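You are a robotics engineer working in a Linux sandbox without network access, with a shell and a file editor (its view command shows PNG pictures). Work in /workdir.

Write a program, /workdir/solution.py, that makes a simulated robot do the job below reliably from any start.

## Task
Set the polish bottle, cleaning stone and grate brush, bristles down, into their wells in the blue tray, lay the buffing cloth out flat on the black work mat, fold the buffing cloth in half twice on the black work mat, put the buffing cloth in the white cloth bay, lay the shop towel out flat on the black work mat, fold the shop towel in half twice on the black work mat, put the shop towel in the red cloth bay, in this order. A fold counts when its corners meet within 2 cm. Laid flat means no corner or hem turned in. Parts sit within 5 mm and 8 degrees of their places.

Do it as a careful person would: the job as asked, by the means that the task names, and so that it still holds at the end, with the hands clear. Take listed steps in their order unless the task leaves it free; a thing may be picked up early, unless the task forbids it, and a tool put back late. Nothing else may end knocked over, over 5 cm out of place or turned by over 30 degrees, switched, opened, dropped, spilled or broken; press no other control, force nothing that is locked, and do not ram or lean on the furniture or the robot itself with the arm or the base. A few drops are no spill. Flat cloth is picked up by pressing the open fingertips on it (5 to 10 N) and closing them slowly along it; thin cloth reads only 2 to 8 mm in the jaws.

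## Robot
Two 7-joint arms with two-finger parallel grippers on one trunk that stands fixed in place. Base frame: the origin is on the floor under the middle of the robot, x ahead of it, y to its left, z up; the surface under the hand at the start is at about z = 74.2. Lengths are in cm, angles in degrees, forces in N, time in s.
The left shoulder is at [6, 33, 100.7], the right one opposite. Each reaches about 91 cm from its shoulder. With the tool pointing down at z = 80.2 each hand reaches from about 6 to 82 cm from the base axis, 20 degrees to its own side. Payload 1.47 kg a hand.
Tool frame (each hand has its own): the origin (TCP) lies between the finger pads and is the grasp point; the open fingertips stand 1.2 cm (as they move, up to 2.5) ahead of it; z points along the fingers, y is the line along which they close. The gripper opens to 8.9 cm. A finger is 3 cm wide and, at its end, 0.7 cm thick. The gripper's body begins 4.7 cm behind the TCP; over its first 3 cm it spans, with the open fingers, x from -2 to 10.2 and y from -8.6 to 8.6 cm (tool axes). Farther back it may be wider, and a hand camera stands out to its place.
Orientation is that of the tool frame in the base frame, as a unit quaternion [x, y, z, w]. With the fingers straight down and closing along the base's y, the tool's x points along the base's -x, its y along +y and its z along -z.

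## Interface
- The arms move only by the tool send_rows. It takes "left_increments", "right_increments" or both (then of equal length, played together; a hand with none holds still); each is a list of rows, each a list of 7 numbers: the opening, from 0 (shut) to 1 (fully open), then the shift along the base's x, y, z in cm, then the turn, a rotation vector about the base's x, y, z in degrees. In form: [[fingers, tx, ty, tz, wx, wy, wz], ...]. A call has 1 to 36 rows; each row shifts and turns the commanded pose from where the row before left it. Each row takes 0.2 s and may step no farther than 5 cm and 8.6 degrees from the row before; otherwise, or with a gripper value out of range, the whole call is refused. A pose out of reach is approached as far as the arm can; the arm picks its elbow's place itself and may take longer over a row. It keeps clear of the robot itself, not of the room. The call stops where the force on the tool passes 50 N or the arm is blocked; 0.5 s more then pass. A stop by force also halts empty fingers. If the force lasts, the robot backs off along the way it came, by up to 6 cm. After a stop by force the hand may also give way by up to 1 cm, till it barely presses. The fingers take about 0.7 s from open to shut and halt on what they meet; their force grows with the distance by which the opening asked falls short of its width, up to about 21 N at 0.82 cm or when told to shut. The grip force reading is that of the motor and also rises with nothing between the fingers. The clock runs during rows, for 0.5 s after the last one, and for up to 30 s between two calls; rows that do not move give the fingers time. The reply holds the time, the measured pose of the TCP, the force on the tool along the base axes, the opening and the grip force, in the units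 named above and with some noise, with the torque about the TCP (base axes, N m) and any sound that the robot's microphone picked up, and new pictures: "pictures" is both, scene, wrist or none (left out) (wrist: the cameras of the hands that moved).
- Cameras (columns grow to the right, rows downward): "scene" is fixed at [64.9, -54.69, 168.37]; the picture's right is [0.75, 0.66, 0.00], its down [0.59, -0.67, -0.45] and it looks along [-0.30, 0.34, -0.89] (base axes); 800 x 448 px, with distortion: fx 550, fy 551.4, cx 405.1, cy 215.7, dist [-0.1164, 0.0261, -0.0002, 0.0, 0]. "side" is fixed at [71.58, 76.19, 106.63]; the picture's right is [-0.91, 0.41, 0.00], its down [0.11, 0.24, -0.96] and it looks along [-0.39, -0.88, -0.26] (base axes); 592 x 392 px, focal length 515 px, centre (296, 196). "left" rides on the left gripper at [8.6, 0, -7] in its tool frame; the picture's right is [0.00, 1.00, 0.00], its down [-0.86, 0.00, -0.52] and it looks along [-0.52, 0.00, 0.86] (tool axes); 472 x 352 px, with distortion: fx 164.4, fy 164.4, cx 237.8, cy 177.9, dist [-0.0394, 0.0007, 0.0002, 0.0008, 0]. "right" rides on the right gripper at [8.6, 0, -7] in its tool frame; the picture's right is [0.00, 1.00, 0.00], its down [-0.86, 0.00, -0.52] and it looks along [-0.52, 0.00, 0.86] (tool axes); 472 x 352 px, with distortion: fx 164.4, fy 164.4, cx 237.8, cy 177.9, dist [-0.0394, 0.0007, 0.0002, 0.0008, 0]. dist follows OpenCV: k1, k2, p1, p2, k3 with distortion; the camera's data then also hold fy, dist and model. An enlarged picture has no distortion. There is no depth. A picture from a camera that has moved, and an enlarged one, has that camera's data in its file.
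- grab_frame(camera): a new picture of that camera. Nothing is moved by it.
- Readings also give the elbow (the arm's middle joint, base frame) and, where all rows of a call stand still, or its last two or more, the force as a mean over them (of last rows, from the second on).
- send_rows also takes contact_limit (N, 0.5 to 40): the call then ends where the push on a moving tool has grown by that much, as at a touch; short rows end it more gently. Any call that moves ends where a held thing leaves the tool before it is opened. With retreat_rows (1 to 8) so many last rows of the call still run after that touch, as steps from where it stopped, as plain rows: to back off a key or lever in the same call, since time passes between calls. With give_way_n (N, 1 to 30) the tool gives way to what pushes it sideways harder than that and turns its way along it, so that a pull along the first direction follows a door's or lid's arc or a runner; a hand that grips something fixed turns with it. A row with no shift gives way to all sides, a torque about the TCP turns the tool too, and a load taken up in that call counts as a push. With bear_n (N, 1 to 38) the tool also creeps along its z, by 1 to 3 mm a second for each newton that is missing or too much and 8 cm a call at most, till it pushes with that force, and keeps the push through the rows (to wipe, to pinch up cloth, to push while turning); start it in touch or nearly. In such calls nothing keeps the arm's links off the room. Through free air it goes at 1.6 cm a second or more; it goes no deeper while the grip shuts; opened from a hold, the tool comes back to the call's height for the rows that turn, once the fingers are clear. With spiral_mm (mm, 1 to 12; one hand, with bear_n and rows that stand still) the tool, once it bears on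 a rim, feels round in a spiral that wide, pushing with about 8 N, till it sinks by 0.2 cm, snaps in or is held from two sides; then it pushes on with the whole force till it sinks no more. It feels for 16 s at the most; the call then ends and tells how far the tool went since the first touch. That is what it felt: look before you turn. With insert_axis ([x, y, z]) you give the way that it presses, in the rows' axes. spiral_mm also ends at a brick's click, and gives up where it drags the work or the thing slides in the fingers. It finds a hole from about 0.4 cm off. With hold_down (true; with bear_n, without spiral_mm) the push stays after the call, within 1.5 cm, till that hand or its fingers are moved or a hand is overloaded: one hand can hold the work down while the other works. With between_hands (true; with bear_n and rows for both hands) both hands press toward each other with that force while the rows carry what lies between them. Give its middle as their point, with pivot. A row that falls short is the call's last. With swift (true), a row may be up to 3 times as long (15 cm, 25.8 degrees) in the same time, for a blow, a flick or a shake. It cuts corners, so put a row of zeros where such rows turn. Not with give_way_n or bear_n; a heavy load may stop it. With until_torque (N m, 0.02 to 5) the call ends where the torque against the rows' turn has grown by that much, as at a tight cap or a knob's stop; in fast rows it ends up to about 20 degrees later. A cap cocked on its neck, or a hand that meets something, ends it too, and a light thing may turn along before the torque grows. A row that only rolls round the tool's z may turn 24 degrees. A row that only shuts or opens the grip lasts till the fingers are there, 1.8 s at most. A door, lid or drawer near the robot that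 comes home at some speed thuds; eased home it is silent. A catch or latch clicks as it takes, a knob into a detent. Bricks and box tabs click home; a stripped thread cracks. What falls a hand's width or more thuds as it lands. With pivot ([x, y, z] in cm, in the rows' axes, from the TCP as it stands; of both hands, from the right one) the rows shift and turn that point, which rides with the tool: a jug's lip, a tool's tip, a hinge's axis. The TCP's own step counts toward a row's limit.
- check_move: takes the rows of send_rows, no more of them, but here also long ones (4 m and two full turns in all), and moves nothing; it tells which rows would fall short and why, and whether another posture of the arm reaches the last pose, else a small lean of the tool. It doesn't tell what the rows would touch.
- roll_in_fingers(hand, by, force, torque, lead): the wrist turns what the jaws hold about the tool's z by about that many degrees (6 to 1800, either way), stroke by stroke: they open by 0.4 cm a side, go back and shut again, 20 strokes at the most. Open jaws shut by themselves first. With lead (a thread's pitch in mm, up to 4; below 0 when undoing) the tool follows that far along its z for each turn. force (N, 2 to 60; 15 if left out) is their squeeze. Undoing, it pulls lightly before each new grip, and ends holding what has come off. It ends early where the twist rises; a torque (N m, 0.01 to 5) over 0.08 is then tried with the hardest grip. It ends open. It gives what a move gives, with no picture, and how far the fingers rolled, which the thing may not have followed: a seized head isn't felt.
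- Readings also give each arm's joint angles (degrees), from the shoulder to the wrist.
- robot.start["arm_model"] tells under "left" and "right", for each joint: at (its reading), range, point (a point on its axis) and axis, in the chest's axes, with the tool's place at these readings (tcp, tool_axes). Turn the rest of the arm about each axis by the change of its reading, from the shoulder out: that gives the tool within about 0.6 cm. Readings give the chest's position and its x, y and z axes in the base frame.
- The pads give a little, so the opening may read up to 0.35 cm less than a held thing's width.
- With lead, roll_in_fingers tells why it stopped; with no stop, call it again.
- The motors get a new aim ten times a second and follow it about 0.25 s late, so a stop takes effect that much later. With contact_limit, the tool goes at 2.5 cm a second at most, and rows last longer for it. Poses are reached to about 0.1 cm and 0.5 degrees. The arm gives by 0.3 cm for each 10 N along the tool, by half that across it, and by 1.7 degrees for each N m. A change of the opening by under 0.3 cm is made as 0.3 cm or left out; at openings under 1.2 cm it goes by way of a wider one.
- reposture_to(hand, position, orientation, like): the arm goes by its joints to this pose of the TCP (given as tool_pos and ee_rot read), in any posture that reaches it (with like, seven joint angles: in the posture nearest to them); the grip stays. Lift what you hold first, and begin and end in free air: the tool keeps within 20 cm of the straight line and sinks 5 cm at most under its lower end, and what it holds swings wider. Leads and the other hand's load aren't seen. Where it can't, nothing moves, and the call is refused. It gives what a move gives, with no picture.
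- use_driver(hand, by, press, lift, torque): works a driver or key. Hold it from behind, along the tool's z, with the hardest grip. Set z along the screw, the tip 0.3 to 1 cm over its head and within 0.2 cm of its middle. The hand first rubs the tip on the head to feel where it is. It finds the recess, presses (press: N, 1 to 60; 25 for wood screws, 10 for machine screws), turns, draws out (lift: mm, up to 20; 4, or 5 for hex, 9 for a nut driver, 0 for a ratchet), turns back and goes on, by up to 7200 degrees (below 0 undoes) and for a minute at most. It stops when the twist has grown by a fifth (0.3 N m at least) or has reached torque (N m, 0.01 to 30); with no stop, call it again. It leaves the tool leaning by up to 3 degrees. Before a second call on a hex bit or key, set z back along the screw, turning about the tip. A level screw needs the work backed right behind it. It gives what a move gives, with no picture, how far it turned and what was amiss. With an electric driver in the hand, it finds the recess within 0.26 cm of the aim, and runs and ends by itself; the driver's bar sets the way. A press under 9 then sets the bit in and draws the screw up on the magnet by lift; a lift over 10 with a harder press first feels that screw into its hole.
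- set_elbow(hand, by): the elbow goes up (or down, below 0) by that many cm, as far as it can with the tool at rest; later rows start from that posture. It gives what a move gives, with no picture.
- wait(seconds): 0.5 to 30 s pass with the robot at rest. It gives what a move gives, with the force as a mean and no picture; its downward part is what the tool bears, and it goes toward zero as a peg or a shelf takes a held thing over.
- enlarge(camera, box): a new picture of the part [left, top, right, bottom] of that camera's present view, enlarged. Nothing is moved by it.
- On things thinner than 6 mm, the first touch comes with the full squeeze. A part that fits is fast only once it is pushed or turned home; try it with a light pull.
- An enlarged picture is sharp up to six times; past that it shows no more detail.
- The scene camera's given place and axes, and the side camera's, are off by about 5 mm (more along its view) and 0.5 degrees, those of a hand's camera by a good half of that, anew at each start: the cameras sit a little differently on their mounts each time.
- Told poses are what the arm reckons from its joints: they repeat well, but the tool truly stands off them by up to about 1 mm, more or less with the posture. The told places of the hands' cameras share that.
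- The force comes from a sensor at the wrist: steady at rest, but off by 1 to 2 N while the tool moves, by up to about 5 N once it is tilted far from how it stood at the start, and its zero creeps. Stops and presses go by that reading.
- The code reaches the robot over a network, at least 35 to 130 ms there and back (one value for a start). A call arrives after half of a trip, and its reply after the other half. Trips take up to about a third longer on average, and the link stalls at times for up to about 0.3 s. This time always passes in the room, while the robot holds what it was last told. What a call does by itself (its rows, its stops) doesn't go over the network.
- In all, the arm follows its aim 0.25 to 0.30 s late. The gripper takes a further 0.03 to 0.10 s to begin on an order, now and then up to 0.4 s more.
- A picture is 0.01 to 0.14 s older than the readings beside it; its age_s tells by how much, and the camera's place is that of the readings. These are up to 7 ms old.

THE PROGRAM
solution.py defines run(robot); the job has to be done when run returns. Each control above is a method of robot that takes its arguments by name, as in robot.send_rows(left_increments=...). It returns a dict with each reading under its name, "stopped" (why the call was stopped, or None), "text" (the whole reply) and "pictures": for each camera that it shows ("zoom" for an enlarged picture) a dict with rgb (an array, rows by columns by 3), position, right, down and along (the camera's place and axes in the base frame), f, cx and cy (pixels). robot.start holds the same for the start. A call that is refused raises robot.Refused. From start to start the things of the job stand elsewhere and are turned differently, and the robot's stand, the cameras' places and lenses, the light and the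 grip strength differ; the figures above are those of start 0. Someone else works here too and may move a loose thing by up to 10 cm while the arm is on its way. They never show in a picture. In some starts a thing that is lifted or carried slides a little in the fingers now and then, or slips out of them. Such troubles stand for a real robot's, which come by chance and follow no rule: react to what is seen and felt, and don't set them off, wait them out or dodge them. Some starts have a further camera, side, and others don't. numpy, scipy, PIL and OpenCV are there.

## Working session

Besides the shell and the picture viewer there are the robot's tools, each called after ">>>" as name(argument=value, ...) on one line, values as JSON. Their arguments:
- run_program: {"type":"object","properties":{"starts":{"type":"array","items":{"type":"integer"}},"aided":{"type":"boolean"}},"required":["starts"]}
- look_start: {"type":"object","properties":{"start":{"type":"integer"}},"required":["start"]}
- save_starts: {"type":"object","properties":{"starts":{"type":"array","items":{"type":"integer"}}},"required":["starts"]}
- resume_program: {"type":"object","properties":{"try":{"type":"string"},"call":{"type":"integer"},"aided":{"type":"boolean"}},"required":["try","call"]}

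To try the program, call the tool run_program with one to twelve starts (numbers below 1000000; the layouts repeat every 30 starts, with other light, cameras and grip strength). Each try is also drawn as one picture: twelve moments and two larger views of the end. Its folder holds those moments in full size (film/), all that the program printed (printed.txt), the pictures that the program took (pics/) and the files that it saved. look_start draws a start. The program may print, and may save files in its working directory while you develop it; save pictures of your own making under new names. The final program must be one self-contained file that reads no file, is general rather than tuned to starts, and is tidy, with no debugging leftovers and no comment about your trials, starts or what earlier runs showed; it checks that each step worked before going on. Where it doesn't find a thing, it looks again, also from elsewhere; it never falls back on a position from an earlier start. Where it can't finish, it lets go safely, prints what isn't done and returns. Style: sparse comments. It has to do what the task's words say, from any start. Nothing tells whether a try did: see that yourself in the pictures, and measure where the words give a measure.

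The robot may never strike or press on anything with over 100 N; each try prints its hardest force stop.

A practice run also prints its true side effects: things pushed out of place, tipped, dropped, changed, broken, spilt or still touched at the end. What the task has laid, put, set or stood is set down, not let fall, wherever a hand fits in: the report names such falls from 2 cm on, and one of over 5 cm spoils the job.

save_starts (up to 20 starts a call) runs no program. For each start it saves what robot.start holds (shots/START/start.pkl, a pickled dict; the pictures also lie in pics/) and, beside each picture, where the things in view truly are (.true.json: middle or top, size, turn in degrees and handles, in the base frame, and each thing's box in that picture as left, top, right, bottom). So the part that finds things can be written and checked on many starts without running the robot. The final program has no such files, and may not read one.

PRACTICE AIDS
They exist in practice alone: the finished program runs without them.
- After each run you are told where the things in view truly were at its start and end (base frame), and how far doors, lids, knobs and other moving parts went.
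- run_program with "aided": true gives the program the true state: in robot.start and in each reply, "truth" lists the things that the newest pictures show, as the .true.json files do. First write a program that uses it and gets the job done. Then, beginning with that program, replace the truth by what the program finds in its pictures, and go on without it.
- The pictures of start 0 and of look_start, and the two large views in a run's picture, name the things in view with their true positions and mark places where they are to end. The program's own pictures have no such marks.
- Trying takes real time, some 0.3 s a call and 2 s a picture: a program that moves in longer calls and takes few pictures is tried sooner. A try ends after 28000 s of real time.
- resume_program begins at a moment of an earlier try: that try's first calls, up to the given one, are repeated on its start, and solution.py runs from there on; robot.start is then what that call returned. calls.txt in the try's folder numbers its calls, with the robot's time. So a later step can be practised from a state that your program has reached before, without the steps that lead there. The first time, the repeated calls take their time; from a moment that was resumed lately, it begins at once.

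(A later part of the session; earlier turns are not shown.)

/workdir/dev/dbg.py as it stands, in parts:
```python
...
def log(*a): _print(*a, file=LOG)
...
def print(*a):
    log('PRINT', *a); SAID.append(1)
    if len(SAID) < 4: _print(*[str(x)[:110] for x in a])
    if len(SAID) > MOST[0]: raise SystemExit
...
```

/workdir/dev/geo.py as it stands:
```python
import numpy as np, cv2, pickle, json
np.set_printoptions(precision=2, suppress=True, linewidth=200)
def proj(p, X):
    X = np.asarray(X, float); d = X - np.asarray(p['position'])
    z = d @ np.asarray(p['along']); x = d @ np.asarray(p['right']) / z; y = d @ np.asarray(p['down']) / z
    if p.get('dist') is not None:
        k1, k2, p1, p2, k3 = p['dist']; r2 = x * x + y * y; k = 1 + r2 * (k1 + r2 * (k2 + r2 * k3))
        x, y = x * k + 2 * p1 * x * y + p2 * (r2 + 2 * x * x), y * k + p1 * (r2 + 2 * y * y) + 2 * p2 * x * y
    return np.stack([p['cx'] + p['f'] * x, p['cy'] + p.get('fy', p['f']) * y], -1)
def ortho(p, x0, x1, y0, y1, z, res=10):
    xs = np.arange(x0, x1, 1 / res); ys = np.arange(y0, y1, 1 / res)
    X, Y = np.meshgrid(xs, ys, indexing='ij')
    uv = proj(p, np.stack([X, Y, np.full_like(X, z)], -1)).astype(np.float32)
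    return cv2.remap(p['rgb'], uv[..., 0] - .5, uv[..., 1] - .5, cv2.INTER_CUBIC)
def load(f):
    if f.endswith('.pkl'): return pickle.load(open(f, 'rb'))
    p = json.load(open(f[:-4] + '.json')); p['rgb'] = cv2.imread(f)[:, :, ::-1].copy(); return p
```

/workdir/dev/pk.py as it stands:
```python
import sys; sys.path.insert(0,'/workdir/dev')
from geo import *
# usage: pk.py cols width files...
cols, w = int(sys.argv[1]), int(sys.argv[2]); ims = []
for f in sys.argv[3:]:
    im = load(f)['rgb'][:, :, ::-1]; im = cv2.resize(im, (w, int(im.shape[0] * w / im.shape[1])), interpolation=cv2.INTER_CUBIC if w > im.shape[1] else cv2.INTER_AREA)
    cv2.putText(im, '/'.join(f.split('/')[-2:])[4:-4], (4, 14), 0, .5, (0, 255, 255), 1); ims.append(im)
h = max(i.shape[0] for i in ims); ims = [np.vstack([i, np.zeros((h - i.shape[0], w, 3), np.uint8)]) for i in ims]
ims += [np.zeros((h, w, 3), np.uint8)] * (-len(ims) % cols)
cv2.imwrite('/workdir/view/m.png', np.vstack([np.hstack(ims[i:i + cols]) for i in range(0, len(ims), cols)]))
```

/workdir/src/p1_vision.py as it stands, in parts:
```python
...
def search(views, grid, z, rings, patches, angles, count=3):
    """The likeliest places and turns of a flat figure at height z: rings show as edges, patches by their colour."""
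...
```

```bash
cd /workdir; grep -n -B14 -A6 'PRINT' runs/104_start25/log.txt | grep -v '^.*STATE' | cut -c1-250 | head -50; echo ======; grep -n -B10 -A3 'PRINT' runs/104_start0/log.txt | grep -v STATE | cut -c1-250 | head -40
```

```text
817-aim ([area 194 corners [[38.0, 1.3], [53.7, 2.4], [53.9, 15.4], [39.4, 15.6]] sides [15.74 13.02 14.56 14.4 ] gaps [1.08 0.71 0.85 0.33]] )
818-   #423 t774.8 send  r [44.55  2.87 85.92] F[0.0, 0.4, 0.0] op 2.37 gf 0.0 ey -24 j7 41 J[39, 18, 4, 113, -2] 
819-   #424 look right
820- -> aim {right:[[44.69  1.69] yaw -177]}
821-   #425 t777.4 send  r [44.78  1.53 77.86] F[0.1, 0.2, -0.2] op 4.51 gf 0.0 ey -27 j7 -28 J[16, 24, 20, 128, 65] 
822-   #426 t780.7 send  l [43.98 16.5  86.02] F[-0.4, 1.4, 0.1] op 2.41 gf 0.0 ey 31 j7 116 J[-11, -2, 35, 138, 1] 
823-   #427 t782.5 send  l [44.16 12.06 77.55] F[-0.1, 0.8, -0.3] op 0.0 gf 17.6 ey 32 j7 109 J[-8, 14, 34, 142, 8] 
824-   #428 t783.8 send {'bear_n': 3, 'hold_down': True} l [44.21 12.04 77.37] F[-0.1, 0.9, 0.0] op 0.0 gf 17.2 ey 32 j7 109 J[-8, 15, 33, 142, 8] 
825-   #429 t785.0 send {'bear_n': 12, 'hold_down': True} l [44.34 11.93 77.19] F[-3.2, 3.3, 12.3] op 0.0 gf 17.1 ey 32 j7 110 J[-7, 15, 32, 141, 7] 
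826-scoop ([[44.69  1.69] yaw -177])
827-   #430 t789.1 send  r [44.63  2.69 77.09] F[0.0, 1.9, -0.3] op 1.33 gf 1.5 ey -26 j7 -28 J[18, 26, 21, 126, 65] 
828-   #431 t790.0 send  r [44.64  2.56 77.01] F[-0.2, 7.0, 0.6] op 0.44 gf 21.2 ey -26 j7 -29 J[17, 26, 21, 126, 66] 
829-RESULT   hook closed op 0.44 0.0 gf 21.2
830-   #432 t791.6 send  l [43.85 12.77 80.65] F[-0.1, 1.9, -0.3] op 0.0 gf 17.2 ey 32 j7 103 J[-11, 7, 36, 142, 15] 5 (left hand): the force on the tool passed its limit at 50 
831:PRINT shop towel: stopped in row 5 (left hand): the force on the tool passed its limit at 50 N (the readings are from after the stop); the commanded pose is now the measured one
832-withdraw ()
833-   #433 t792.5 send  r [44.47  3.42 77.57] F[-0.2, 0.3, 1.1] op 0.41 gf 20.6 ey -26 j7 -29 J[17, 26, 22, 126, 66] 
834-   #434 t794.5 send  l [43.74 13.01 84.05] F[0.2, 0.8, -0.5] op 1.81 gf 0.2 ey 31 j7 101 J[-12, 1, 36, 141, 18] 
835-   #435 t797.9 send  l [41.96 38.   97.93] F[-0.1, 1.3, -0.1] op 1.81 gf 0.1 ey 32 j7 -8 J[-10, -21, 2, 136, 1] 
836-   #436 t800.4 send  r [44.49  2.23 83.92] F[0.0, 0.5, -0.8] op 1.78 gf 0.0 ey -28 j7 -19 J[17, 15, 20, 129, 59] 
837-inspect ()
======
549-aim ([area 394 corners [[27.1, -23.4], [41.7, -24.0], [40.7, 4.4], [26.2, 4.5]] sides [14.65 28.4  14.45 27.87] gaps [0.3  0.52 0.54 0.88]] )
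550-   #258 t458.8 send  r [ 29.68 -23.32  86.07] F[-0.2, -0.2, 0.3] op 2.37 gf 0.3 ey -44 j7 -145 J[41, -38, -21, 166, -16] 
551-   #259 t459.9 repo {'hand': 'right', 'position': [29.68, -23.32, 86.07], 'orientation': [0.002, 1.0, 0.0, -0.003], 'like': [22.23394780451119, -34.93842103445808, 0.0, 166.4, 0.0, 50.6, -145.1]} r [ 29.63 -23.32  86.04] F[-0.4, -0.2, 0.7] op 2.3
552-   #260 look right
553- -> aim {right:[[ 29.66 -23.17] yaw 0]}
554-pinch ({right:[[ 29.66 -23.17] yaw 0]} 10)
555-   #261 t461.2 send  r [ 29.68 -22.89  77.47] F[-0.2, 0.1, 0.4] op 3.52 gf 0.1 ey -35 j7 -159 J[29, -16, -8, 172, 0] 
556-   #262 t462.5 send  r [ 29.72 -22.76  76.91] F[-0.3, -0.1, 0.7] op 3.52 gf 0.1 ey -35 j7 -160 J[30, -14, -9, 172, 1] 
557-   #263 t465.8 send {'bear_n': 10} r [ 29.89 -21.44  76.84] F[-9.2, -8.8, 39.1] op 0.67 gf 0.0 ey -35 j7 -164 J[35, -13, -12, 172, 8] 
558-   #264 t466.5 send  r [ 29.89 -21.46  76.92] F[-0.8, -0.7, 2.3] op 0.77 gf 0.3 ey -35 j7 -164 J[35, -13, -12, 172, 8] 1 (right hand): the force on the tool passed its limit at 50
559:PRINT shop towel: stopped in row 1 (right hand): the force on the tool passed its limit at 50 N (the readings are from after the stop); the commanded pose is now the measured one
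560-withdraw ()
561-   #265 t468.1 send  l [39.95  2.56 94.08] F[0.2, -0.2, -0.2] op 2.37 gf 0.2 ey 30 j7 132 J[47, -1, -5, 122, 0] 
562-   #266 t471.7 send  l [42.11 38.08 97.94] F[0.2, -0.3, -0.1] op 2.37 gf 0.1 ey 42 j7 9 J[39, -28, -41, 135, -19] 
```

```bash
cd /workdir; awk '/^pack \(shop/{f=1} f' runs/104_start18/log.txt | grep -v '^ -> fit\|^STATE' | cut -c1-230 | sed -n 71,112p; awk '/^pack \(shop/{f=1} f' runs/104_start18/log.txt | grep 'PRINT\|^spread\|^fetch\|^iron\|inspect \[' | cut -c1-200
```

```text
 -> tighten 12.61
   #239 t423.5 send  l [ 32.52  13.78 104.06] F[-0.5, -1.7, -0.2] op 0.24 gf 28.0 ey 33 j7 114 J[9, -32, 21, 132, 11] r [ 32.61 -11.5  103.98] F[0.5, 1.7, -0.3] op 0.21 gf 27.8 ey -39 j7 -50 J[41, -26, -2, 130, -1] 
   #240 t428.5 send  l [59.86 13.57 77.26] F[1.0, -1.3, 1.8] op 0.24 gf 27.6 ey 17 j7 177 J[58, 38, -45, 125, -57] r [ 59.86 -11.57  77.3 ] F[0.3, 2.3, 4.0] op 0.21 gf 27.2 ey -17 j7 -38 J[58, 36, -38, 129, -20] 
   #241 t435.9 send  l [57.97 13.67 81.77] F[-0.8, 0.1, -0.6] op 1.78 gf 0.0 ey 29 j7 115 J[10, 27, 11, 107, -7] r [ 58.05 -11.66  81.83] F[0.2, 0.2, 0.3] op 1.85 gf 0.1 ey -26 j7 -69 J[24, 28, -2, 105, 1] 
inspect ()
   #242 t437.6 send  l [49.65 12.95 94.06] F[-0.7, 0.0, -0.2] op 1.78 gf 0.1 ey 30 j7 116 J[11, 3, 14, 118, -2] r [ 49.54 -11.06  94.01] F[0.1, 0.2, 0.5] op 1.85 gf 0.0 ey -30 j7 -63 J[26, 5, 0, 116, 0] 
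   #243 look left
      true [[36.9,14.2,74.3],[37.3,-13.0,74.7],[60.3,-12.0,75.9],[59.4,14.7,75.4]] d [27.2 23.1 26.7 22.5 35.2 35.4] open 0.9 top 75.9
   #244 look right
 -> inspect [area 682 corners [[37.0, -13.3], [62.7, -13.4], [62.3, 14.6], [36.9, 14.3]] sides [25.67 28.07 25.43 27.6 ] gaps [0.21 0.48 0.52 0.22]]
iron ([area 682 corners [[37.0, -13.3], [62.7, -13.4], [62.3, 14.6], [36.9, 14.3]] sides [25.67 28.07 25.43 27.6 ] gaps [0.21 0.48 0.52 0.22]])
   #245 t441.4 send  l [60.86  5.08 76.86] F[-0.7, 0.1, -0.1] op 0.0 gf 22.1 ey 25 j7 124 J[17, 43, 12, 90, -11] r [ 61.22 -11.62  76.96] F[0.9, 0.5, 2.3] op 0.0 gf 22.8 ey -24 j7 -71 J[23, 38, -2, 98, 2] 
   #246 t442.4 send {'bear_n': 3} l [60.88  5.07 76.81] F[-1.2, 1.4, 3.0] op 0.0 gf 23.1 ey 25 j7 124 J[17, 43, 12, 90, -11] r [ 61.24 -11.62  76.95] F[-0.2, 0.0, 4.2] op 0.0 gf 22.9 ey -24 j7 -71 J[23, 38, -2, 98, 2] 
   #247 t443.7 send  l [60.82  5.03 79.83] F[-1.1, -0.1, -0.4] op 0.0 gf 22.4 ey 25 j7 124 J[17, 40, 13, 90, -10] r [ 61.15 -11.58  79.91] F[-0.2, 0.2, 0.4] op 0.0 gf 22.9 ey -25 j7 -70 J[23, 35, -2, 97, 2] 
   #248 t445.9 send  l [60.8  12.78 76.93] F[0.0, 0.5, 1.1] op 0.0 gf 22.8 ey 28 j7 117 J[11, 37, 10, 100, -9] r [61.08 -3.86 76.89] F[0.3, 0.8, 1.6] op 0.0 gf 22.8 ey -22 j7 -64 J[28, 43, -1, 88, 1] 
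   #249 t446.9 send {'bear_n': 3} l [60.82 12.78 76.9 ] F[-0.7, 0.9, 3.4] op 0.0 gf 22.5 ey 28 j7 117 J[11, 37, 10, 100, -9] r [61.08 -3.86 76.88] F[0.4, 1.0, 2.1] op 0.0 gf 22.9 ey -22 j7 -64 J[28, 43, -1, 88, 1] 
   #250 t448.2 send  l [60.75 12.75 79.88] F[-0.6, 0.1, -0.3] op 0.0 gf 23.2 ey 28 j7 117 J[11, 34, 11, 100, -8] r [61.11 -3.93 79.92] F[0.1, 0.6, 0.6] op 0.0 gf 23.0 ey -22 j7 -63 J[28, 40, 0, 88, 0] 
   #251 t450.4 send  l [38.87 12.31 76.81] F[-1.1, -1.1, 1.5] op 0.0 gf 23.0 ey 29 j7 127 J[17, 8, 15, 146, -5] r [ 39.02 -11.31  76.85] F[-0.4, 0.5, 1.1] op 0.0 gf 23.2 ey -28 j7 -57 J[31, 9, 2, 145, -1] 
   #252 t452.2 send {'bear_n': 3} l [37.47 12.66 76.8 ] F[1.4, -0.2, 2.3] op 0.0 gf 22.3 ey 29 j7 128 J[17, 6, 15, 149, -5] r [ 37.42 -11.72  76.86] F[1.8, 1.6, 2.3] op 0.0 gf 22.5 ey -28 j7 -56 J[31, 7, 3, 148, -1] 
   #253 t453.5 send  l [37.19 12.68 79.83] F[-0.7, 0.0, -0.5] op 0.0 gf 22.7 ey 30 j7 125 J[17, 0, 16, 149, -1] r [ 37.37 -11.82  79.88] F[0.0, 0.5, 0.3] op 0.0 gf 22.8 ey -30 j7 -57 J[31, 1, 3, 148, 0] 
inspect ()
   #254 t455.5 send  l [49.89 12.62 93.97] F[-0.7, 0.2, -0.4] op 0.0 gf 22.4 ey 30 j7 116 J[13, 4, 12, 117, -1] r [ 49.82 -11.42  93.9 ] F[-0.3, 0.5, 0.0] op 0.0 gf 22.4 ey -30 j7 -64 J[26, 5, 0, 116, 0] 
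   #255 look left
      true [[35.7,14.6,74.3],[36.2,-13.3,74.7],[58.8,-12.4,75.4],[58.4,14.5,75.0]] d [27.9 22.6 26.9 22.7 35.6 35.6] open 0.9 top 75.5
   #256 look right
 -> inspect [area 679 corners [[35.8, -13.6], [61.8, -13.2], [61.3, 14.1], [35.5, 14.7]] sides [25.98 27.31 25.8  28.32] gaps [0.24 0.38 0.49 0.28]]
spread ([area 679 corners [[35.8, -13.6], [61.8, -13.2], [61.3, 14.1], [35.5, 14.7]] sides [25.98 27.31 25.8  28.32] gaps [0.24 0.38 0.49 0.28]])
aim ([area 679 corners [[35.8, -13.6], [61.8, -13.2], [61.3, 14.1], [35.5, 14.7]] sides [25.98 27.31 25.8  28.32] gaps [0.24 0.38 0.49 0.28]] )
   #257 t457.6 send  l [60.06 12.38 86.01] F[-0.9, 0.2, -0.4] op 0.0 gf 22.2 ey 28 j7 116 J[13, 27, 9, 99, -5] r [ 60.5  -11.43  86.14] F[0.1, 0.2, -0.1] op 0.0 gf 22.5 ey -26 j7 -70 J[23, 28, -1, 97, 0] 
   #258 look right
   #259 look left
 -> aim {right:[[ 61.49 -11.63] yaw -89] left:[[61.05 12.41] yaw 271]}
pinch ({right:[[ 61.49 -11.63] yaw -89] left:[[61.05 12.41] yaw 271]})
   #260 t459.2 send  l [60.08 12.41 77.25] F[-0.7, 0.1, -0.4] op 4.58 gf 0.0 ey 27 j7 115 J[14, 36, 8, 100, -6] r [ 60.47 -11.65  77.33] F[-0.2, 0.2, 0.3] op 4.65 gf 0.1 ey -25 j7 -70 J[21, 37, 0, 98, 1] 
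   #261 t461.2 send  l [60.11 12.4  76.88] F[-0.9, 0.0, -0.5] op 4.58 gf 0.0 ey 27 j7 116 J[14, 37, 8, 100, -6] r [ 60.59 -11.68  76.69] F[-0.7, 1.2, 1.0] op 4.65 gf 0.4 ey -24 j7 -71 J[23, 38, -2, 98, 2] 
   #262 t464.2 send {'bear_n': 6} l [58.5  12.28 76.82] F[1.4, -0.5, 2.6] op 0.45 gf 6.1 ey 27 j7 116 J[14, 35, 8, 103, -6] r [ 59.12 -11.71  76.94] F[3.3, 1.1, 4.7] op 1.01 gf 10.1 ey -25 j7 -71 J[23, 36, -2, 101, 2] 
   #263 t465.2 send  l [58.31 12.28 76.8 ] F[0.9, -1.2, 2.3] op 0.63 gf 0.0 ey 27 j7 116 J[14, 35, 8, 103, -6] r [ 58.89 -11.6   76.97] F[1.7, 1.6, 3.2] op 0.77 gf 3.6 ey -25 j7 -71 J[23, 35, -2, 102, 2] 
   #264 t470.7 send  l [58.28 12.29 76.82] F[0.1, -0.9, 3.1] op 0.28 gf 27.7 ey 27 j7 116 J[14, 35, 8, 104, -6] r [ 58.87 -11.62  76.97] F[2.1, 1.9, 3.0] op 0.77 gf 3.3 ey -25 j7 -71 J[23, 35, -2, 102, 2] 
   #265 t471.7 send  r [ 58.81 -11.66  76.92] F[1.0, 1.1, 3.5] op 1.12 gf 0.0 ey -25 j7 -71 J[23, 35, -2, 102, 2] 
   #266 t477.3 send  r [ 58.79 -11.66  76.92] F[1.5, 0.9, 3.1] op 0.32 gf 9.2 ey -25 j7 -70 J[23, 36, -2, 101, 2] 
   #267 t478.6 send  r [ 58.74 -11.7   76.9 ] F[1.2, 0.8, 3.7] op 0.63 gf 0.1 ey -25 j7 -70 J[23, 35, -2, 102, 2] 
   #268 t479.6 send  r [ 58.77 -11.71  76.9 ] F[1.4, 1.7, 3.2] op 0.28 gf 28.3 ey -25 j7 -71 J[23, 35, -2, 102, 2] 
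 -> inspect [area 436 corners [[58.2, 23.0], [79.5, 24.6], [78.0, 51.3], [60.0, 49.7]] sides [21.37 26.76 18.03 26.69] gaps [0.63 0.32 0.25 0.24]]
fetch ([area 436 corners [[58.2, 23.0], [79.5, 24.6], [78.0, 51.3], [60.0, 49.7]] sides [21.37 26.76 18.03 26.69] gaps [0.63 0.32 0.25 0.24]])
 -> inspect [area 636 corners [[41.9, 19.6], [69.3, 16.3], [73.0, 43.1], [51.6, 45.1]] sides [27.66 27.06 21.55 27.29] gaps [0.4  0.27 0.22 0.21]]
fetch ([area 636 corners [[41.9, 19.6], [69.3, 16.3], [73.0, 43.1], [51.6, 45.1]] sides [27.66 27.06 21.55 27.29] gaps [0.4  0.27 0.22 0.21]])
 -> inspect [area 630 corners [[31.7, 19.7], [59.8, 14.6], [64.7, 40.6], [43.8, 44.2]] sides [28.55 26.51 21.15 27.39] gaps [0.49 0.39 0.21 0.18]]
fetch ([area 630 corners [[31.7, 19.7], [59.8, 14.6], [64.7, 40.6], [43.8, 44.2]] sides [28.55 26.51 21.15 27.39] gaps [0.49 0.39 0.21 0.18]])
 -> inspect [area 615 corners [[31.7, 19.7], [57.1, 14.6], [64.9, 40.2], [43.9, 44.4]] sides [25.86 26.74 21.39 27.55] gaps [0.51 0.52 0.42 0.23]]
spread ([area 615 corners [[31.7, 19.7], [57.1, 14.6], [64.9, 40.2], [43.9, 44.4]] sides [25.86 26.74 21.39 27.55] gaps [0.51 0.52 0.42 0.23]])
 -> inspect [area 682 corners [[37.0, -13.3], [62.7, -13.4], [62.3, 14.6], [36.9, 14.3]] sides [25.67 28.07 25.43 27.6 ] gaps [0.21 0.48 0.52 0.22]]
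iron ([area 682 corners [[37.0, -13.3], [62.7, -13.4], [62.3, 14.6], [36.9, 14.3]] sides [25.67 28.07 25.43 27.6 ] gaps [0.21 0.48 0.52 0.22]])
 -> inspect [area 679 corners [[35.8, -13.6], [61.8, -13.2], [61.3, 14.1], [35.5, 14.7]] sides [25.98 27.31 25.8  28.32] gaps [0.24 0.38 0.49 0.28]]
spread ([area 679 corners [[35.8, -13.6], [61.8, -13.2], [61.3, 14.1], [35.5, 14.7]] sides [25.98 27.31 25.8  28.32] gaps [0.24 0.38 0.49 0.28]])
 -> inspect [area 669 corners [[38.5, -12.2], [64.5, -12.8], [62.7, 15.0], [38.8, 15.9]] sides [25.97 27.85 23.85 28.14] gaps [0.15 0.58 0.61 0.28]]
spread ([area 669 corners [[38.5, -12.2], [64.5, -12.8], [62.7, 15.0], [38.8, 15.9]] sides [25.97 27.85 23.85 28.14] gaps [0.15 0.58 0.61 0.28]])
 -> inspect [area 621 corners [[40.0, -8.3], [65.2, -12.5], [64.2, 15.0], [43.0, 19.1]] sides [25.58 27.52 21.53 27.58] gaps [0.2  0.64 0.41 0.26]]
spread ([area 621 corners [[40.0, -8.3], [65.2, -12.5], [64.2, 15.0], [43.0, 19.1]] sides [25.58 27.52 21.53 27.58] gaps [0.2  0.64 0.41 0.26]])
 -> inspect [area 624 corners [[39.6, -9.4], [63.7, -12.4], [64.3, 15.2], [42.3, 18.6]] sides [24.22 27.58 22.23 28.09] gaps [0.14 0.97 0.67 0.25]]
spread ([area 624 corners [[39.6, -9.4], [63.7, -12.4], [64.3, 15.2], [42.3, 18.6]] sides [24.22 27.58 22.23 28.09] gaps [0.14 0.97 0.67 0.25]])
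 -> inspect [area 535 corners [[41.8, -11.3], [61.8, -12.7], [62.2, 15.4], [42.0, 16.4]] sides [20.06 28.15 20.21 27.74] gaps [0.21 0.81 0.75 0.34]]
spread ([area 535 corners [[41.8, -11.3], [61.8, -12.7], [62.2, 15.4], [42.0, 16.4]] sides [20.06 28.15 20.21 27.74] gaps [0.21 0.81 0.75 0.34]])
 -> inspect [area 530 corners [[44.8, -11.6], [64.7, -13.2], [64.9, 15.0], [45.3, 16.4]] sides [19.95 28.19 19.63 28.03] gaps [0.21 0.63 0.98 0.4 ]]
spread ([area 530 corners [[44.8, -11.6], [64.7, -13.2], [64.9, 15.0], [45.3, 16.4]] sides [19.95 28.19 19.63 28.03] gaps [0.21 0.63 0.98 0.4 ]])
 -> inspect [area 524 corners [[45.1, -12.4], [64.9, -12.7], [64.7, 14.8], [45.6, 15.9]] sides [19.82 27.49 19.11 28.29] gaps [0.15 0.53 0.79 0.23]]
spread ([area 524 corners [[45.1, -12.4], [64.9, -12.7], [64.7, 14.8], [45.6, 15.9]] sides [19.82 27.49 19.11 28.29] gaps [0.15 0.53 0.79 0.23]])
 -> inspect [area 530 corners [[44.8, -11.6], [64.9, -12.4], [65.0, 15.2], [45.6, 16.5]] sides [20.13 27.62 19.44 28.19] gaps [0.15 0.6  0.88 0.31]]
spread ([area 530 corners [[44.8, -11.6], [64.9, -12.4], [65.0, 15.2], [45.6, 16.5]] sides [20.13 27.62 19.44 28.19] gaps [0.15 0.6  0.88 0.31]])
 -> inspect [area 516 corners [[44.2, -10.9], [63.7, -12.6], [64.5, 15.4], [45.8, 17.3]] sides [19.59 28.06 18.88 28.24] gaps [0.18 0.49 0.88 0.32]]
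spread ([area 516 corners [[44.2, -10.9], [63.7, -12.6], [64.5, 15.4], [45.8, 17.3]] sides [19.59 28.06 18.88 28.24] gaps [0.18 0.49 0.88 0.32]])
 -> inspect [area 525 corners [[44.7, -11.2], [64.5, -12.6], [64.3, 15.5], [45.3, 17.1]] sides [19.87 28.07 19.1  28.28] gaps [0.21 0.36 0.92 0.27]]
spread ([area 525 corners [[44.7, -11.2], [64.5, -12.6], [64.3, 15.5], [45.3, 17.1]] sides [19.87 28.07 19.1  28.28] gaps [0.21 0.36 0.92 0.27]])
 -> inspect [area 499 corners [[46.3, -11.0], [64.1, -12.9], [65.3, 14.9], [46.0, 17.2]] sides [17.88 27.86 19.44 28.25] gaps [0.19 0.34 0.77 0.39]]
spread ([area 499 corners [[46.3, -11.0], [64.1, -12.9], [65.3, 14.9], [46.0, 17.2]] sides [17.88 27.86 19.44 28.25] gaps [0.19 0.34 0.77 0.39]])
 -> inspect [area 515 corners [[45.1, -11.3], [64.2, -12.6], [64.4, 14.9], [44.7, 16.8]] sides [19.15 27.52 19.82 28.16] gaps [0.14 0.7  0.7  0.41]]
spread ([area 515 corners [[45.1, -11.3], [64.2, -12.6], [64.4, 14.9], [44.7, 16.8]] sides [19.15 27.52 19.82 28.16] gaps [0.14 0.7  0.7  0.41]])
 -> inspect [area 461 corners [[46.9, -10.6], [65.7, -12.8], [66.1, 14.7], [47.4, 16.6]] sides [18.94 27.55 18.8  27.2 ] gaps [1.02 0.3  0.85 1.1 ]]
spread ([area 461 corners [[46.9, -10.6], [65.7, -12.8], [66.1, 14.7], [47.4, 16.6]] sides [18.94 27.55 18.8  27.2 ] gaps [1.02 0.3  0.85 1.1 ]])
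 -> inspect [area 521 corners [[44.4, -9.6], [65.1, -12.5], [65.7, 14.9], [46.5, 18.2]] sides [20.84 27.35 19.54 27.84] gaps [0.59 0.47 0.66 0.31]]
spread ([area 521 corners [[44.4, -9.6], [65.1, -12.5], [65.7, 14.9], [46.5, 18.2]] sides [20.84 27.35 19.54 27.84] gaps [0.59 0.47 0.66 0.31]])
 -> inspect [area 523 corners [[43.6, -9.3], [63.3, -13.0], [65.2, 15.1], [45.1, 18.2]] sides [19.98 28.12 20.34 27.53] gaps [0.29 0.63 1.07 0.32]]
spread ([area 523 corners [[43.6, -9.3], [63.3, -13.0], [65.2, 15.1], [45.1, 18.2]] sides [19.98 28.12 20.34 27.53] gaps [0.29 0.63 1.07 0.32]])
PRINT shop towel: the cloth is not where it was
 -> inspect [area 517 corners [[43.6, -9.3], [63.3, -13.1], [64.5, 15.2], [45.1, 18.2]] sides [20.03 28.31 19.62 27.58] gaps [0.26 0.72 1.08 0.35]]
spread ([area 517 corners [[43.6, -9.3], [63.3, -13.1], [64.5, 15.2], [45.1, 18.2]] sides [20.03 28.31 19.62 27.58] gaps [0.26 0.72 1.08 0.35]])
 -> inspect [area 505 corners [[44.6, -8.9], [63.1, -13.2], [65.5, 15.3], [46.4, 19.1]] sides [19.07 28.57 19.46 28.  ] gaps [0.14 0.67 0.99 0.29]]
spread ([area 505 corners [[44.6, -8.9], [63.1, -13.2], [65.5, 15.3], [46.4, 19.1]] sides [19.07 28.57 19.46 28.  ] gaps [0.14 0.67 0.99 0.29]])
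PRINT shop towel: the cloth is not where it was
 -> inspect [area 498 corners [[44.5, -8.9], [63.1, -13.4], [64.8, 15.4], [46.3, 19.1]] sides [19.14 28.88 18.86 27.99] gaps [0.13 0.87 1.16 0.4 ]]
spread ([area 498 corners [[44.5, -8.9], [63.1, -13.4], [64.8, 15.4], [46.3, 19.1]] sides [19.14 28.88 18.86 27.99] gaps [0.13 0.87 1.16 0.4 ]])
 -> inspect [area 536 corners [[44.7, -8.6], [64.2, -13.4], [66.8, 15.1], [46.2, 19.2]] sides [20.13 28.62 21.04 27.85] gaps [0.49 0.79 0.83 0.26]]
spread ([area 536 corners [[44.7, -8.6], [64.2, -13.4], [66.8, 15.1], [46.2, 19.2]] sides [20.13 28.62 21.04 27.85] gaps [0.49 0.79 0.83 0.26]])
PRINT shop towel: the cloth is not where it was
PRINT {cloth.name} is not folded in its bay')
```

```bash
cd /workdir; sed -n 535,548p runs/104_start0/log.txt | grep -v STATE | cut -c1-250; grep -n 'RESULT green\|STATE' runs/104_start0/log.txt | cut -c1-200 | head -12; grep -n -A12 '#266 ' runs/104_start0/log.txt | grep -v STATE | cut -c1-200;  grep -n -A40 '#266 ' runs/104_start0/log.txt | grep  'bear_n\|aim {' | cut -c1-200
```

```text
   #253 t448.4 send  l [29.64  2.49 78.23] F[-0.1, -1.2, 0.3] op 0.26 gf 19.8 ey 27 j7 172 J[58, 4, -4, 151, -28] r [ 30.81 -21.53  78.33] F[-0.5, 0.9, 0.2] op 0.26 gf 21.2 ey -34 j7 -55 J[19, -19, 6, 177, -13] 
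   #254 t452.4 send  l [25.8  2.4 82. ] F[-0.1, -0.3, -0.4] op 2.37 gf 0.1 ey 30 j7 150 J[56, -4, 1, 149, 0] r [ 27.07 -21.68  82.01] F[-0.3, 0.0, 0.6] op 2.37 gf 0.0 ey -39 j7 -64 J[30, -33, -3, 174, -2] 
inspect ()
   #255 t455.0 send  l [39.92  2.62 93.95] F[0.0, -0.2, 0.1] op 2.37 gf 0.1 ey 30 j7 132 J[47, -1, -6, 123, 0] r [ 39.86 -21.35  93.96] F[-0.3, -0.1, 0.6] op 2.37 gf 0.1 ey -36 j7 -68 J[28, -20, -8, 141, -3] 
   #256 look left
      true [[27.6,4.6,74.3],[28.0,-23.2,74.3],[27.9,-22.9,75.5],[27.0,4.2,75.4]] d [27.8  1.2 27.1  1.3 27.5 27.4] open 0.53 top 75.9
   #257 look right
 -> inspect [area 394 corners [[27.1, -23.4], [41.7, -24.0], [40.7, 4.4], [26.2, 4.5]] sides [14.65 28.4  14.45 27.87] gaps [0.3  0.52 0.54 0.88]]
RESULT green fold1 #257 [-0.1,0.3,1.2] [-0.6,-0.4,1.1] max 1.3
RESULT   seen area 394 sides [14.6 28.4 14.4 27.9] gaps [0.3 0.5 0.5 0.9] corners [[27.1,-23.4],[41.7,-24.0],[40.7,4.4],[26.2,4.5]]
true_up ([area 394 corners [[27.1, -23.4], [41.7, -24.0], [40.7, 4.4], [26.2, 4.5]] sides [14.65 28.4  14.45 27.87] gaps [0.3  0.52 0.54 0.88]])
 -> true_up False
second_fold ([area 394 corners [[27.1, -23.4], [41.7, -24.0], [40.7, 4.4], [26.2, 4.5]] sides [14.65 28.4  14.45 27.87] gaps [0.3  0.52 0.54 0.88]] 2.20)
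219:STATE 69 {'tray': ([40.594960413322276, -42.14540747914417, 76.34999096068033], 0.21900835352313755), 'mat': ([40.6064748519173, -11.235721049596673, 74.19999415641954], 0.2521076756117441), 'moun
271:STATE 100 {'tray': ([40.594960413322276, -42.14540747914417, 76.34999096068033], 0.21900835352313755), 'mat': ([40.6064748519173, -11.235721049596673, 74.19999415641954], 0.2521076756117441), 'mou
305:STATE 120 {'tray': ([40.594960413322276, -42.14540747914417, 76.34999096068033], 0.21900835352313755), 'mat': ([40.6064748519173, -11.235721049596673, 74.19999415641954], 0.2521076756117441), 'mou
353:STATE 147 {'tray': ([40.594960413322276, -42.14540747914417, 76.34999096068033], 0.21900835352313755), 'mat': ([40.6064748519173, -11.235721049596673, 74.19999415641954], 0.2521076756117441), 'mou
415:STATE 181 {'tray': ([40.594960413322276, -42.14540747914417, 76.34999096068033], 0.21900835352313755), 'mat': ([40.6064748519173, -11.235721049596673, 74.19999415641954], 0.2521076756117441), 'mou
437:STATE 194 {'tray': ([40.594960413322276, -42.14540747914417, 76.34999096068033], 0.21900835352313755), 'mat': ([40.6064748519173, -11.235721049596673, 74.19999415641954], 0.2521076756117441), 'mou
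505:RESULT green flat #234 open 1.0 top 75.3 [[27.5,4.6,74.3],[28.0,-23.4,74.3],[56.1,-22.1,74.3],[55.6,4.8,74.3]]
507:STATE 234 {'tray': ([40.594960413322276, -42.14540747914417, 76.34999096068033], 0.21900835352313755), 'mat': ([40.6064748519173, -11.235721049596673, 74.19999415641954], 0.2521076756117441), 'mou
543:RESULT green fold1 #257 [-0.1,0.3,1.2] [-0.6,-0.4,1.1] max 1.3
545:STATE 257 {'tray': ([40.594960413322276, -42.14540747914417, 76.34999096068033], 0.21900835352313755), 'mat': ([40.6064748519173, -11.235721049596673, 74.19999415641954], 0.2521076756117441), 'mou
571:RESULT green fold1 #271 [-0.2,0.5,1.3] [-0.6,-0.4,1.1] max 1.4
573:STATE 271 {'tray': ([40.594960413322276, -42.14540747914417, 76.34999096068033], 0.21900835352313755), 'mat': ([40.6064748519173, -11.235721049596673, 74.19999415641954], 0.2521076756117441), 'mou
562:   #266 t471.7 send  l [42.11 38.08 97.94] F[0.2, -0.3, -0.1] op 2.37 gf 0.1 ey 42 j7 9 J[39, -28, -41, 135, -19] 
563-   #267 t473.2 repo {'hand': 'left', 'position': [42.11, 38.08, 97.94], 'orientation': [1.0, 0.001, 0.001, 0.0], 'like': [8.00788931967729, -21.422960074944708, 0.0, 134.9, 0.0, 68.4, 9.2]} l [42.
564-   #268 t475.0 send  r [ 29.9  -21.68  83.93] F[-0.1, 0.0, 0.6] op 1.79 gf 0.1 ey -39 j7 -159 J[29, -32, -9, 170, 1] 
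565-inspect ()
566-   #269 t478.2 send  l [40.04  2.2  93.95] F[0.1, -0.2, 0.5] op 2.37 gf 0.0 ey 29 j7 132 J[8, 0, 34, 122, 0] r [ 40.05 -21.77  93.97] F[-0.2, -0.3, 0.8] op 1.79 gf 0.0 ey -33 j7 -75 J[10, -20, 8, 
567-   #270 look left
568-      true [[27.6,4.6,74.3],[28.3,-22.8,74.5],[28.1,-22.3,75.8],[27.0,4.2,75.4]] d [27.4  1.4 26.5  1.3 26.9 27. ] open 0.52 top 75.8
569-   #271 look right
570- -> inspect [area 389 corners [[27.6, -22.9], [41.5, -24.0], [40.7, 4.3], [26.1, 4.4]] sides [13.97 28.37 14.58 27.36] gaps [0.22 0.55 0.51 0.85]]
571-RESULT green fold1 #271 [-0.2,0.5,1.3] [-0.6,-0.4,1.1] max 1.4
572-RESULT   seen area 389 sides [14.  28.4 14.6 27.4] gaps [0.2 0.5 0.5 0.8] corners [[27.6,-22.9],[41.5,-24.0],[40.7,4.3],[26.1,4.4]]
574-second_fold ([area 389 corners [[27.6, -22.9], [41.5, -24.0], [40.7, 4.3], [26.1, 4.4]] sides [13.97 28.37 14.58 27.36] gaps [0.22 0.55 0.51 0.85]] 2.80)
578- -> aim {right:[[ 29.71 -22.77] yaw -3]}
582-   #276 t486.9 send {'bear_n': 10} r [ 30.08 -20.57  76.79] F[-1.0, -2.7, 9.8] op 0.67 gf 1.5 ey -34 j7 -162 J[36, -12, -12, 171, 10] 
594- -> aim {left:[[ 39.72 -23.97] yaw 177]}
598-   #286 t500.4 send {'bear_n': 10} l [ 39.83 -21.64  76.83] F[-1.5, -1.3, 11.0] op 0.77 gf 11.8 ey 16 j7 80 J[28, 65, 55, 71, -54] 
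```

```bash
cd /workdir; cat > /tmp/t.py <<'E'
import re,glob
for d in sorted(glob.glob('runs/104_*')+glob.glob('runs/102_*')):
    L=open(d+'/log.txt').read().split('\n'); cur=None
    for i,l in enumerate(L):
        if l.startswith('pack ('): cur=l[6:10]; n=0
        if l.startswith('spread'):
            n+=1
            if n>2: continue
            j=i
            while j<len(L) and not L[j].startswith('inspect'): j+=1
            s=[x for x in L[i:j] if ' send ' in x][-2:]
            t=[float(re.search(r' t([\d.]+)',x).group(1)) for x in s]
            k=j
            while k<len(L) and '-> inspect' not in L[k]: k+=1
            tr=[x for x in L[j:k] if 'true [[' in x]
            if not tr: continue
            F=re.findall(r'F\[(.*?)\] op ([\d.]+)',s[0])
            print(d[5:],cur,n,f'{t[1]-t[0]:.1f}s',F,tr[0].split()[1],re.search(r'sides \[.*?\]',L[k]).group(0))
E
python3 /tmp/t.py; python3 dev/pk.py 3 520 runs/104_start18/v225.pkl runs/104_start18/v226.pkl runs/104_start18/v243.pkl runs/104_start18/v244.pkl runs/104_start18/v255.pkl runs/104_start18/v256.pkl
```

```text
102_start1 buff 1 2.9s [('-0.3, -1.3, -0.3', '0.2'), ('-0.4, 2.2, 1.9', '0.2')] [[29.0,15.8,74.3],[28.6,-11.8,74.3],[55.4,-12.9,74.3],[55.6,14.8,74.3]] sides [26.66 27.88 26.84 27.2 ]
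102_start11 buff 1 2.8s [('0.1, -1.4, -0.6', '0.18'), ('-0.4, 1.5, 0.1', '0.18')] [[41.8,16.0,74.3],[41.4,-11.3,74.3],[67.9,-12.8,74.3],[68.1,14.9,74.3]] sides [26.61 27.93 26.59 27.02]
102_start13 buff 1 3.6s [('0.3, -2.0, 0.5', '0.2'), ('0.1, 0.2, -0.3', '0.2')] [[36.3,5.9,74.3],[35.9,-21.4,74.3],[62.6,-22.6,74.3],[62.5,5.0,74.3]] sides [26.47 27.88 26.29 27.05]
102_start14 buff 1 3.1s [('0.4, -1.4, -0.3', '0.2'), ('0.4, 1.3, -0.1', '0.2')] [[37.1,10.8,74.3],[36.6,-16.4,74.3],[63.2,-17.8,74.3],[63.2,9.7,74.3]] sides [26.31 27.94 26.38 26.95]
102_start14 shop 1 8.2s [('-0.2, -0.8, 1.8', '0.23'), ('-0.7, 1.2, 2.6', '0.2')] [[36.3,9.3,74.3],[36.6,-17.9,74.6],[63.0,-17.1,75.5],[63.1,9.7,74.3]] sides [27.19 27.39 27.03 27.54]
102_start15 buff 1 3.6s [('0.0, -1.1, 0.3', '0.19'), ('0.1, 1.1, 0.7', '0.19')] [[34.3,15.8,74.3],[34.0,-11.4,74.3],[60.6,-12.9,74.3],[60.4,14.8,74.3]] sides [26.33 27.94 26.27 26.92]
102_start2 buff 1 3.9s [('-1.0, -0.9, 0.8', '0.2'), ('0.7, -0.1, 0.2', '0.2')] [[35.4,21.7,74.3],[33.9,-6.2,74.3],[60.5,-7.9,74.3],[62.1,19.5,74.3]] sides [26.38 27.52 27.09 27.56]
102_start2 buff 2 7.6s [('-0.3, -1.5, 0.0', '1.0'), ('0.8, 0.1, 0.2', '0.2')] [[35.2,22.1,74.1],[33.7,-5.7,74.3],[60.4,-7.1,74.3],[60.7,20.2,74.3]] sides [26.78 27.61 26.68 27.55]
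102_start20 buff 1 2.9s [('-0.7, -0.9, 0.7', '0.19'), ('-0.4, 1.6, -0.1', '0.19')] [[29.0,5.9,74.3],[28.7,-21.7,74.3],[55.6,-22.8,74.3],[55.2,4.8,74.3]] sides [26.89 27.49 26.46 27.33]
102_start21 buff 1 2.9s [('1.1, -0.9, -0.5', '0.22'), ('1.0, 0.1, 0.7', '0.22')] [[37.0,16.1,74.3],[36.4,-11.2,74.3],[63.1,-12.8,74.3],[63.4,14.8,74.3]] sides [26.33 27.73 26.7  26.88]
102_start21 buff 2 3.2s [('0.5, -0.4, -0.3', '0.22'), ('1.1, -1.1, 0.9', '0.22')] [[36.2,16.1,74.3],[36.1,-12.0,74.3],[63.0,-12.6,74.3],[63.2,15.1,74.3]] sides [26.76 27.91 26.99 27.5 ]
102_start21 shop 1 7.6s [('1.2, -1.3, 0.6', '0.25'), ('2.1, -0.5, 1.5', '0.25')] [[36.8,14.6,74.3],[36.8,-12.4,74.5],[63.6,-12.8,74.3],[62.7,15.0,74.3]] sides [27.3  27.93 27.03 27.14]
102_start4 buff 1 3.0s [('-0.4, -1.7, 0.6', '0.21'), ('-0.5, 1.4, 0.0', '0.21')] [[36.3,5.4,74.3],[36.1,-21.5,74.3],[62.6,-22.9,74.3],[62.4,4.6,74.4]] sides [26.49 27.86 26.26 26.76]
102_start4 shop 1 7.6s [('-0.4, -1.4, 1.1', '0.24'), ('-1.2, 1.0, 0.4', '0.24')] [[35.6,3.7,74.3],[36.5,-23.6,74.6],[63.7,-21.8,75.0],[62.3,4.4,74.4]] sides [28.63 26.41 26.74 27.81]
102_start4 shop 2 3.4s [('-0.5, -0.9, 0.8', '0.24'), ('-1.3, 1.0, 0.2', '0.21')] [[35.6,4.7,74.3],[35.8,-22.9,74.6],[63.8,-22.5,74.7],[62.3,4.9,74.3]] sides [29.06 27.58 26.7  27.92]
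102_start5 buff 1 2.8s [('-0.3, -1.6, 0.3', '0.19'), ('-0.3, 1.1, 0.6', '0.19')] [[28.8,10.7,74.3],[28.7,-17.0,74.3],[55.5,-18.0,74.3],[55.5,9.6,74.3]] sides [26.75 27.99 26.75 27.52]
102_start7 buff 1 2.9s [('0.3, 1.6, 1.0', '0.18'), ('-0.7, 1.1, 0.0', '0.18')] [[36.1,5.8,74.3],[36.1,-21.4,74.3],[62.6,-22.8,74.3],[62.4,4.8,74.3]] sides [26.35 27.86 26.24 26.98]
102_start8 buff 1 3.6s [('0.3, -0.6, 0.3', '0.21'), ('0.8, 1.4, 0.2', '0.21')] [[34.5,6.1,74.3],[34.0,-21.3,74.3],[60.7,-22.7,74.3],[60.9,4.8,74.3]] sides [26.62 27.88 26.35 27.03]
102_start8 shop 1 7.6s [('0.1, -1.2, 0.5', '0.23'), ('1.0, 1.3, 0.0', '0.23')] [[33.5,4.0,74.3],[35.5,-22.9,74.6],[61.1,-22.2,74.3],[60.1,4.6,74.3]] sides [27.04 27.23 26.74 27.22]
102_start8 shop 2 8.8s [('0.3, -0.1, 0.2', '0.23'), ('0.8, 1.4, 0.1', '0.23')] [[33.6,5.4,74.3],[33.6,-22.3,74.7],[61.1,-22.2,74.3],[60.4,4.9,74.3]] sides [28.44 27.47 26.75 28.16]
104_start0 buff 1 3.2s [('-0.8, -1.0, 0.3', '0.19'), ('-0.5, 1.9, 0.3', '0.19')] [[28.9,4.6,74.3],[28.8,-22.9,74.3],[55.6,-23.9,74.3],[55.5,3.8,74.3]] sides [26.58 27.74 26.44 27.2 ]
104_start0 shop 1 7.7s [('-1.2, 0.8, 1.5', '0.26'), ('-0.5, 0.8, 0.6', '0.26')] [[28.8,4.4,74.3],[28.8,-23.2,74.3],[56.1,-22.0,74.9],[55.5,4.7,74.3]] sides [27.83 27.16 26.69 27.65]
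104_start12 buff 1 3.8s [('2.2, -0.4, -1.3', '0.2'), ('0.0, 1.2, -0.1', '0.2')] [[37.0,14.9,74.3],[36.5,-12.2,74.3],[63.1,-13.7,74.3],[63.3,13.9,74.4]] sides [26.47 27.79 26.57 26.97]
104_start12 shop 1 3.3s [('2.5, -1.4, -1.1', '0.23'), ('1.1, 1.9, 0.5', '0.93')] [[36.5,14.7,74.3],[37.3,-12.6,74.5],[64.8,-12.1,74.3],[63.1,14.7,74.3]] sides [28.13 27.31 27.3  27.64]
104_start14 buff 1 2.9s [('0.2, -0.2, 0.3', '0.2'), ('0.3, 0.7, 0.5', '0.2')] [[37.1,10.1,74.3],[36.5,-17.2,74.3],[63.1,-18.8,74.3],[63.6,8.7,74.3]] sides [26.5  28.02 26.45 27.19]
104_start14 shop 1 7.4s [('0.3, -0.7, -0.1', '0.23'), ('0.2, 1.2, 1.1', '0.2')] [[36.4,8.9,74.3],[36.3,-18.2,74.6],[64.0,-17.9,74.3],[63.2,9.6,74.3]] sides [28.64 27.76 27.07 27.62]
104_start14 shop 2 7.4s [('-0.1, -0.8, 1.7', '0.23'), ('0.0, 0.6, 1.8', '0.23')] [[36.2,10.2,74.3],[36.2,-17.7,74.6],[63.2,-17.7,74.3],[63.1,10.1,74.3]] sides [27.34 28.19 27.28 28.23]
104_start17 buff 1 3.0s [('0.6, -1.3, -0.1', '0.22'), ('-0.5, 1.4, 0.0', '0.22')] [[35.9,4.4,74.3],[35.9,-22.4,74.3],[62.4,-23.8,74.3],[62.4,3.8,74.3]] sides [26.34 27.86 26.53 26.61]
104_start17 shop 1 3.2s [('-0.3, -1.1, 1.3', '0.25'), ('-0.3, 1.3, 1.4', '0.22')] [[35.5,5.8,74.3],[34.1,-21.7,74.7],[61.9,-22.6,74.7],[62.2,5.0,74.3]] sides [28.56 27.66 26.85 27.59]
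104_start18 buff 1 3.7s [('-0.2, -1.4, -0.2', '0.21'), ('0.3, 1.7, 0.3', '0.21')] [[36.7,15.0,74.3],[36.3,-12.3,74.3],[63.0,-13.6,74.3],[63.1,13.8,74.3]] sides [26.32 27.76 26.4  27.07]
104_start18 shop 1 7.4s [('1.0, -1.3, 1.8', '0.24'), ('0.3, 2.3, 4.0', '0.21')] [[36.9,14.2,74.3],[37.3,-13.0,74.7],[60.3,-12.0,75.9],[59.4,14.7,75.4]] sides [25.67 28.07 25.43 27.6 ]
104_start18 shop 2 7.5s [('-1.4, -1.4, 0.7', '0.28'), ('0.9, 1.8, 4.3', '0.28')] [[39.0,15.9,74.3],[38.7,-12.0,74.7],[61.3,-11.9,75.5],[59.5,15.0,74.5]] sides [25.97 27.85 23.85 28.14]
104_start2 buff 1 3.2s [('-1.6, -0.6, 0.9', '0.2'), ('0.6, -1.1, 0.3', '0.2')] [[35.4,20.6,74.3],[33.8,-7.2,74.3],[60.6,-8.9,74.3],[61.9,18.3,74.3]] sides [26.5  27.51 26.99 27.75]
104_start2 buff 2 7.5s [('-0.3, -1.9, -0.6', '0.2'), ('0.8, 0.3, 0.5', '0.2')] [[35.7,21.0,74.3],[33.6,-6.6,74.3],[60.3,-8.4,74.3],[60.3,18.7,74.3]] sides [26.82 27.69 26.3  27.46]
104_start2 shop 1 7.4s [('-0.1, -1.4, 0.1', '0.24'), ('0.8, -0.3, 0.6', '0.24')] [[33.7,19.4,74.3],[33.5,-7.7,74.6],[60.3,-6.8,74.3],[60.1,19.5,74.3]] sides [27.97 27.58 26.82 27.56]
104_start25 buff 1 7.6s [('0.0, 0.3, -0.8', '0.18'), ('0.2, 0.6, 0.4', '0.18')] [[41.8,14.9,74.3],[41.4,-12.5,74.3],[67.9,-13.8,74.3],[68.0,13.7,74.4]] sides [26.32 27.72 26.36 27.22]
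104_start25 shop 1 8.3s [('0.8, 0.8, 1.6', '0.22'), ('0.1, 2.0, 1.1', '0.22')] [[42.0,12.0,74.3],[46.5,-14.9,74.6],[66.9,-12.4,75.3],[68.7,14.0,74.3]] sides [23.25 27.21 27.8  27.62]
104_start25 shop 2 3.3s [('0.8, 0.9, 0.2', '0.3'), ('0.1, 0.8, 0.5', '0.22')] [[42.0,11.6,74.3],[47.3,-12.5,74.3],[71.1,-11.2,74.5],[69.1,15.5,74.3]] sides [26.15 27.64 27.55 24.34]
104_start3 buff 1 3.0s [('-0.7, -1.1, -1.3', '0.2'), ('0.2, 2.1, 0.0', '0.2')] [[41.7,14.9,74.3],[41.4,-12.4,74.3],[68.0,-13.8,74.3],[67.8,13.9,74.4]] sides [26.33 27.62 26.16 27.05]
104_start3 shop 1 8.2s [('-0.7, -1.5, 0.8', '0.24'), ('-0.2, 1.6, -0.1', '0.84')] [[41.2,13.7,74.3],[42.9,-13.1,74.6],[67.8,-12.8,74.4],[67.8,14.1,74.3]] sides [26.1  26.99 26.67 26.89]
104_start3 shop 2 7.6s [('-0.6, -1.2, -0.5', '0.24'), ('0.1, 1.1, 1.0', '0.24')] [[41.1,15.5,74.3],[41.2,-12.3,74.6],[68.1,-12.4,74.3],[67.5,15.3,74.4]] sides [27.34 28.02 26.95 27.96]
104_start4 buff 1 3.2s [('-0.4, -2.5, 0.5', '0.21'), ('-0.8, 1.9, 0.1', '0.21')] [[36.5,4.5,74.3],[36.1,-22.5,74.3],[62.7,-24.0,74.3],[62.5,3.6,74.4]] sides [26.35 27.87 26.14 26.78]
104_start4 shop 1 3.4s [('-0.7, -2.8, 0.7', '0.24'), ('-1.0, 1.5, 2.1', '0.91')] [[35.6,3.5,74.3],[35.5,-22.7,74.6],[62.6,-20.6,74.3],[62.6,3.9,74.3]] sides [28.31 26.32 26.84 26.54]
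104_start4 shop 2 7.7s [('-0.4, -2.0, 1.8', '0.24'), ('-1.2, 1.0, 0.1', '0.21')] [[35.4,5.0,74.3],[35.8,-22.9,74.6],[63.5,-21.4,74.9],[62.1,4.3,74.3]] sides [29.14 26.68 26.81 28.14]
104_start8 buff 1 7.6s [('0.0, 0.0, -0.2', '0.21'), ('0.8, 0.5, 0.0', '0.21')] [[33.8,4.7,74.3],[33.9,-22.4,74.3],[60.4,-23.7,74.3],[60.4,3.8,74.3]] sides [26.23 27.58 26.63 26.93]
104_start8 shop 1 7.5s [('-0.2, 0.6, -0.3', '0.23'), ('0.7, -0.2, 0.2', '0.21')] [[33.6,4.3,74.3],[36.0,-22.7,74.5],[61.3,-22.3,74.3],[60.7,5.1,74.3]] sides [26.36 27.5  27.4  27.23]
104_start8 shop 2 3.3s [('0.0, -0.3, 1.4', '0.23'), ('0.7, 1.4, 1.2', '0.91')] [[33.8,5.1,74.3],[33.6,-22.1,74.5],[60.9,-22.1,74.3],[60.4,5.1,74.3]] sides [27.92 27.73 27.02 27.38]
104_start9 buff 1 8.2s [('0.3, -0.2, 0.5', '0.21'), ('-0.7, 0.9, 0.0', '0.21')] [[34.4,19.9,74.3],[34.0,-7.2,74.3],[60.5,-8.7,74.3],[60.9,18.8,74.3]] sides [26.32 27.54 26.37 27.08]
104_start9 shop 1 3.6s [('-0.4, -0.7, 0.3', '0.23'), ('-1.2, 1.0, 0.5', '0.23')] [[34.5,17.1,74.3],[40.0,-8.4,74.6],[59.1,-7.3,76.8],[60.5,19.0,74.3]] sides [23.55 26.75 26.57 25.78]
104_start9 shop 2 7.4s [('-0.2, -0.6, 0.4', '0.23'), ('-0.7, 0.6, -0.5', '0.21')] [[34.6,17.6,74.3],[40.3,-8.8,74.6],[63.3,-6.9,74.6],[60.5,20.2,74.3]] sides [25.21 27.27 26.31 26.98]
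```

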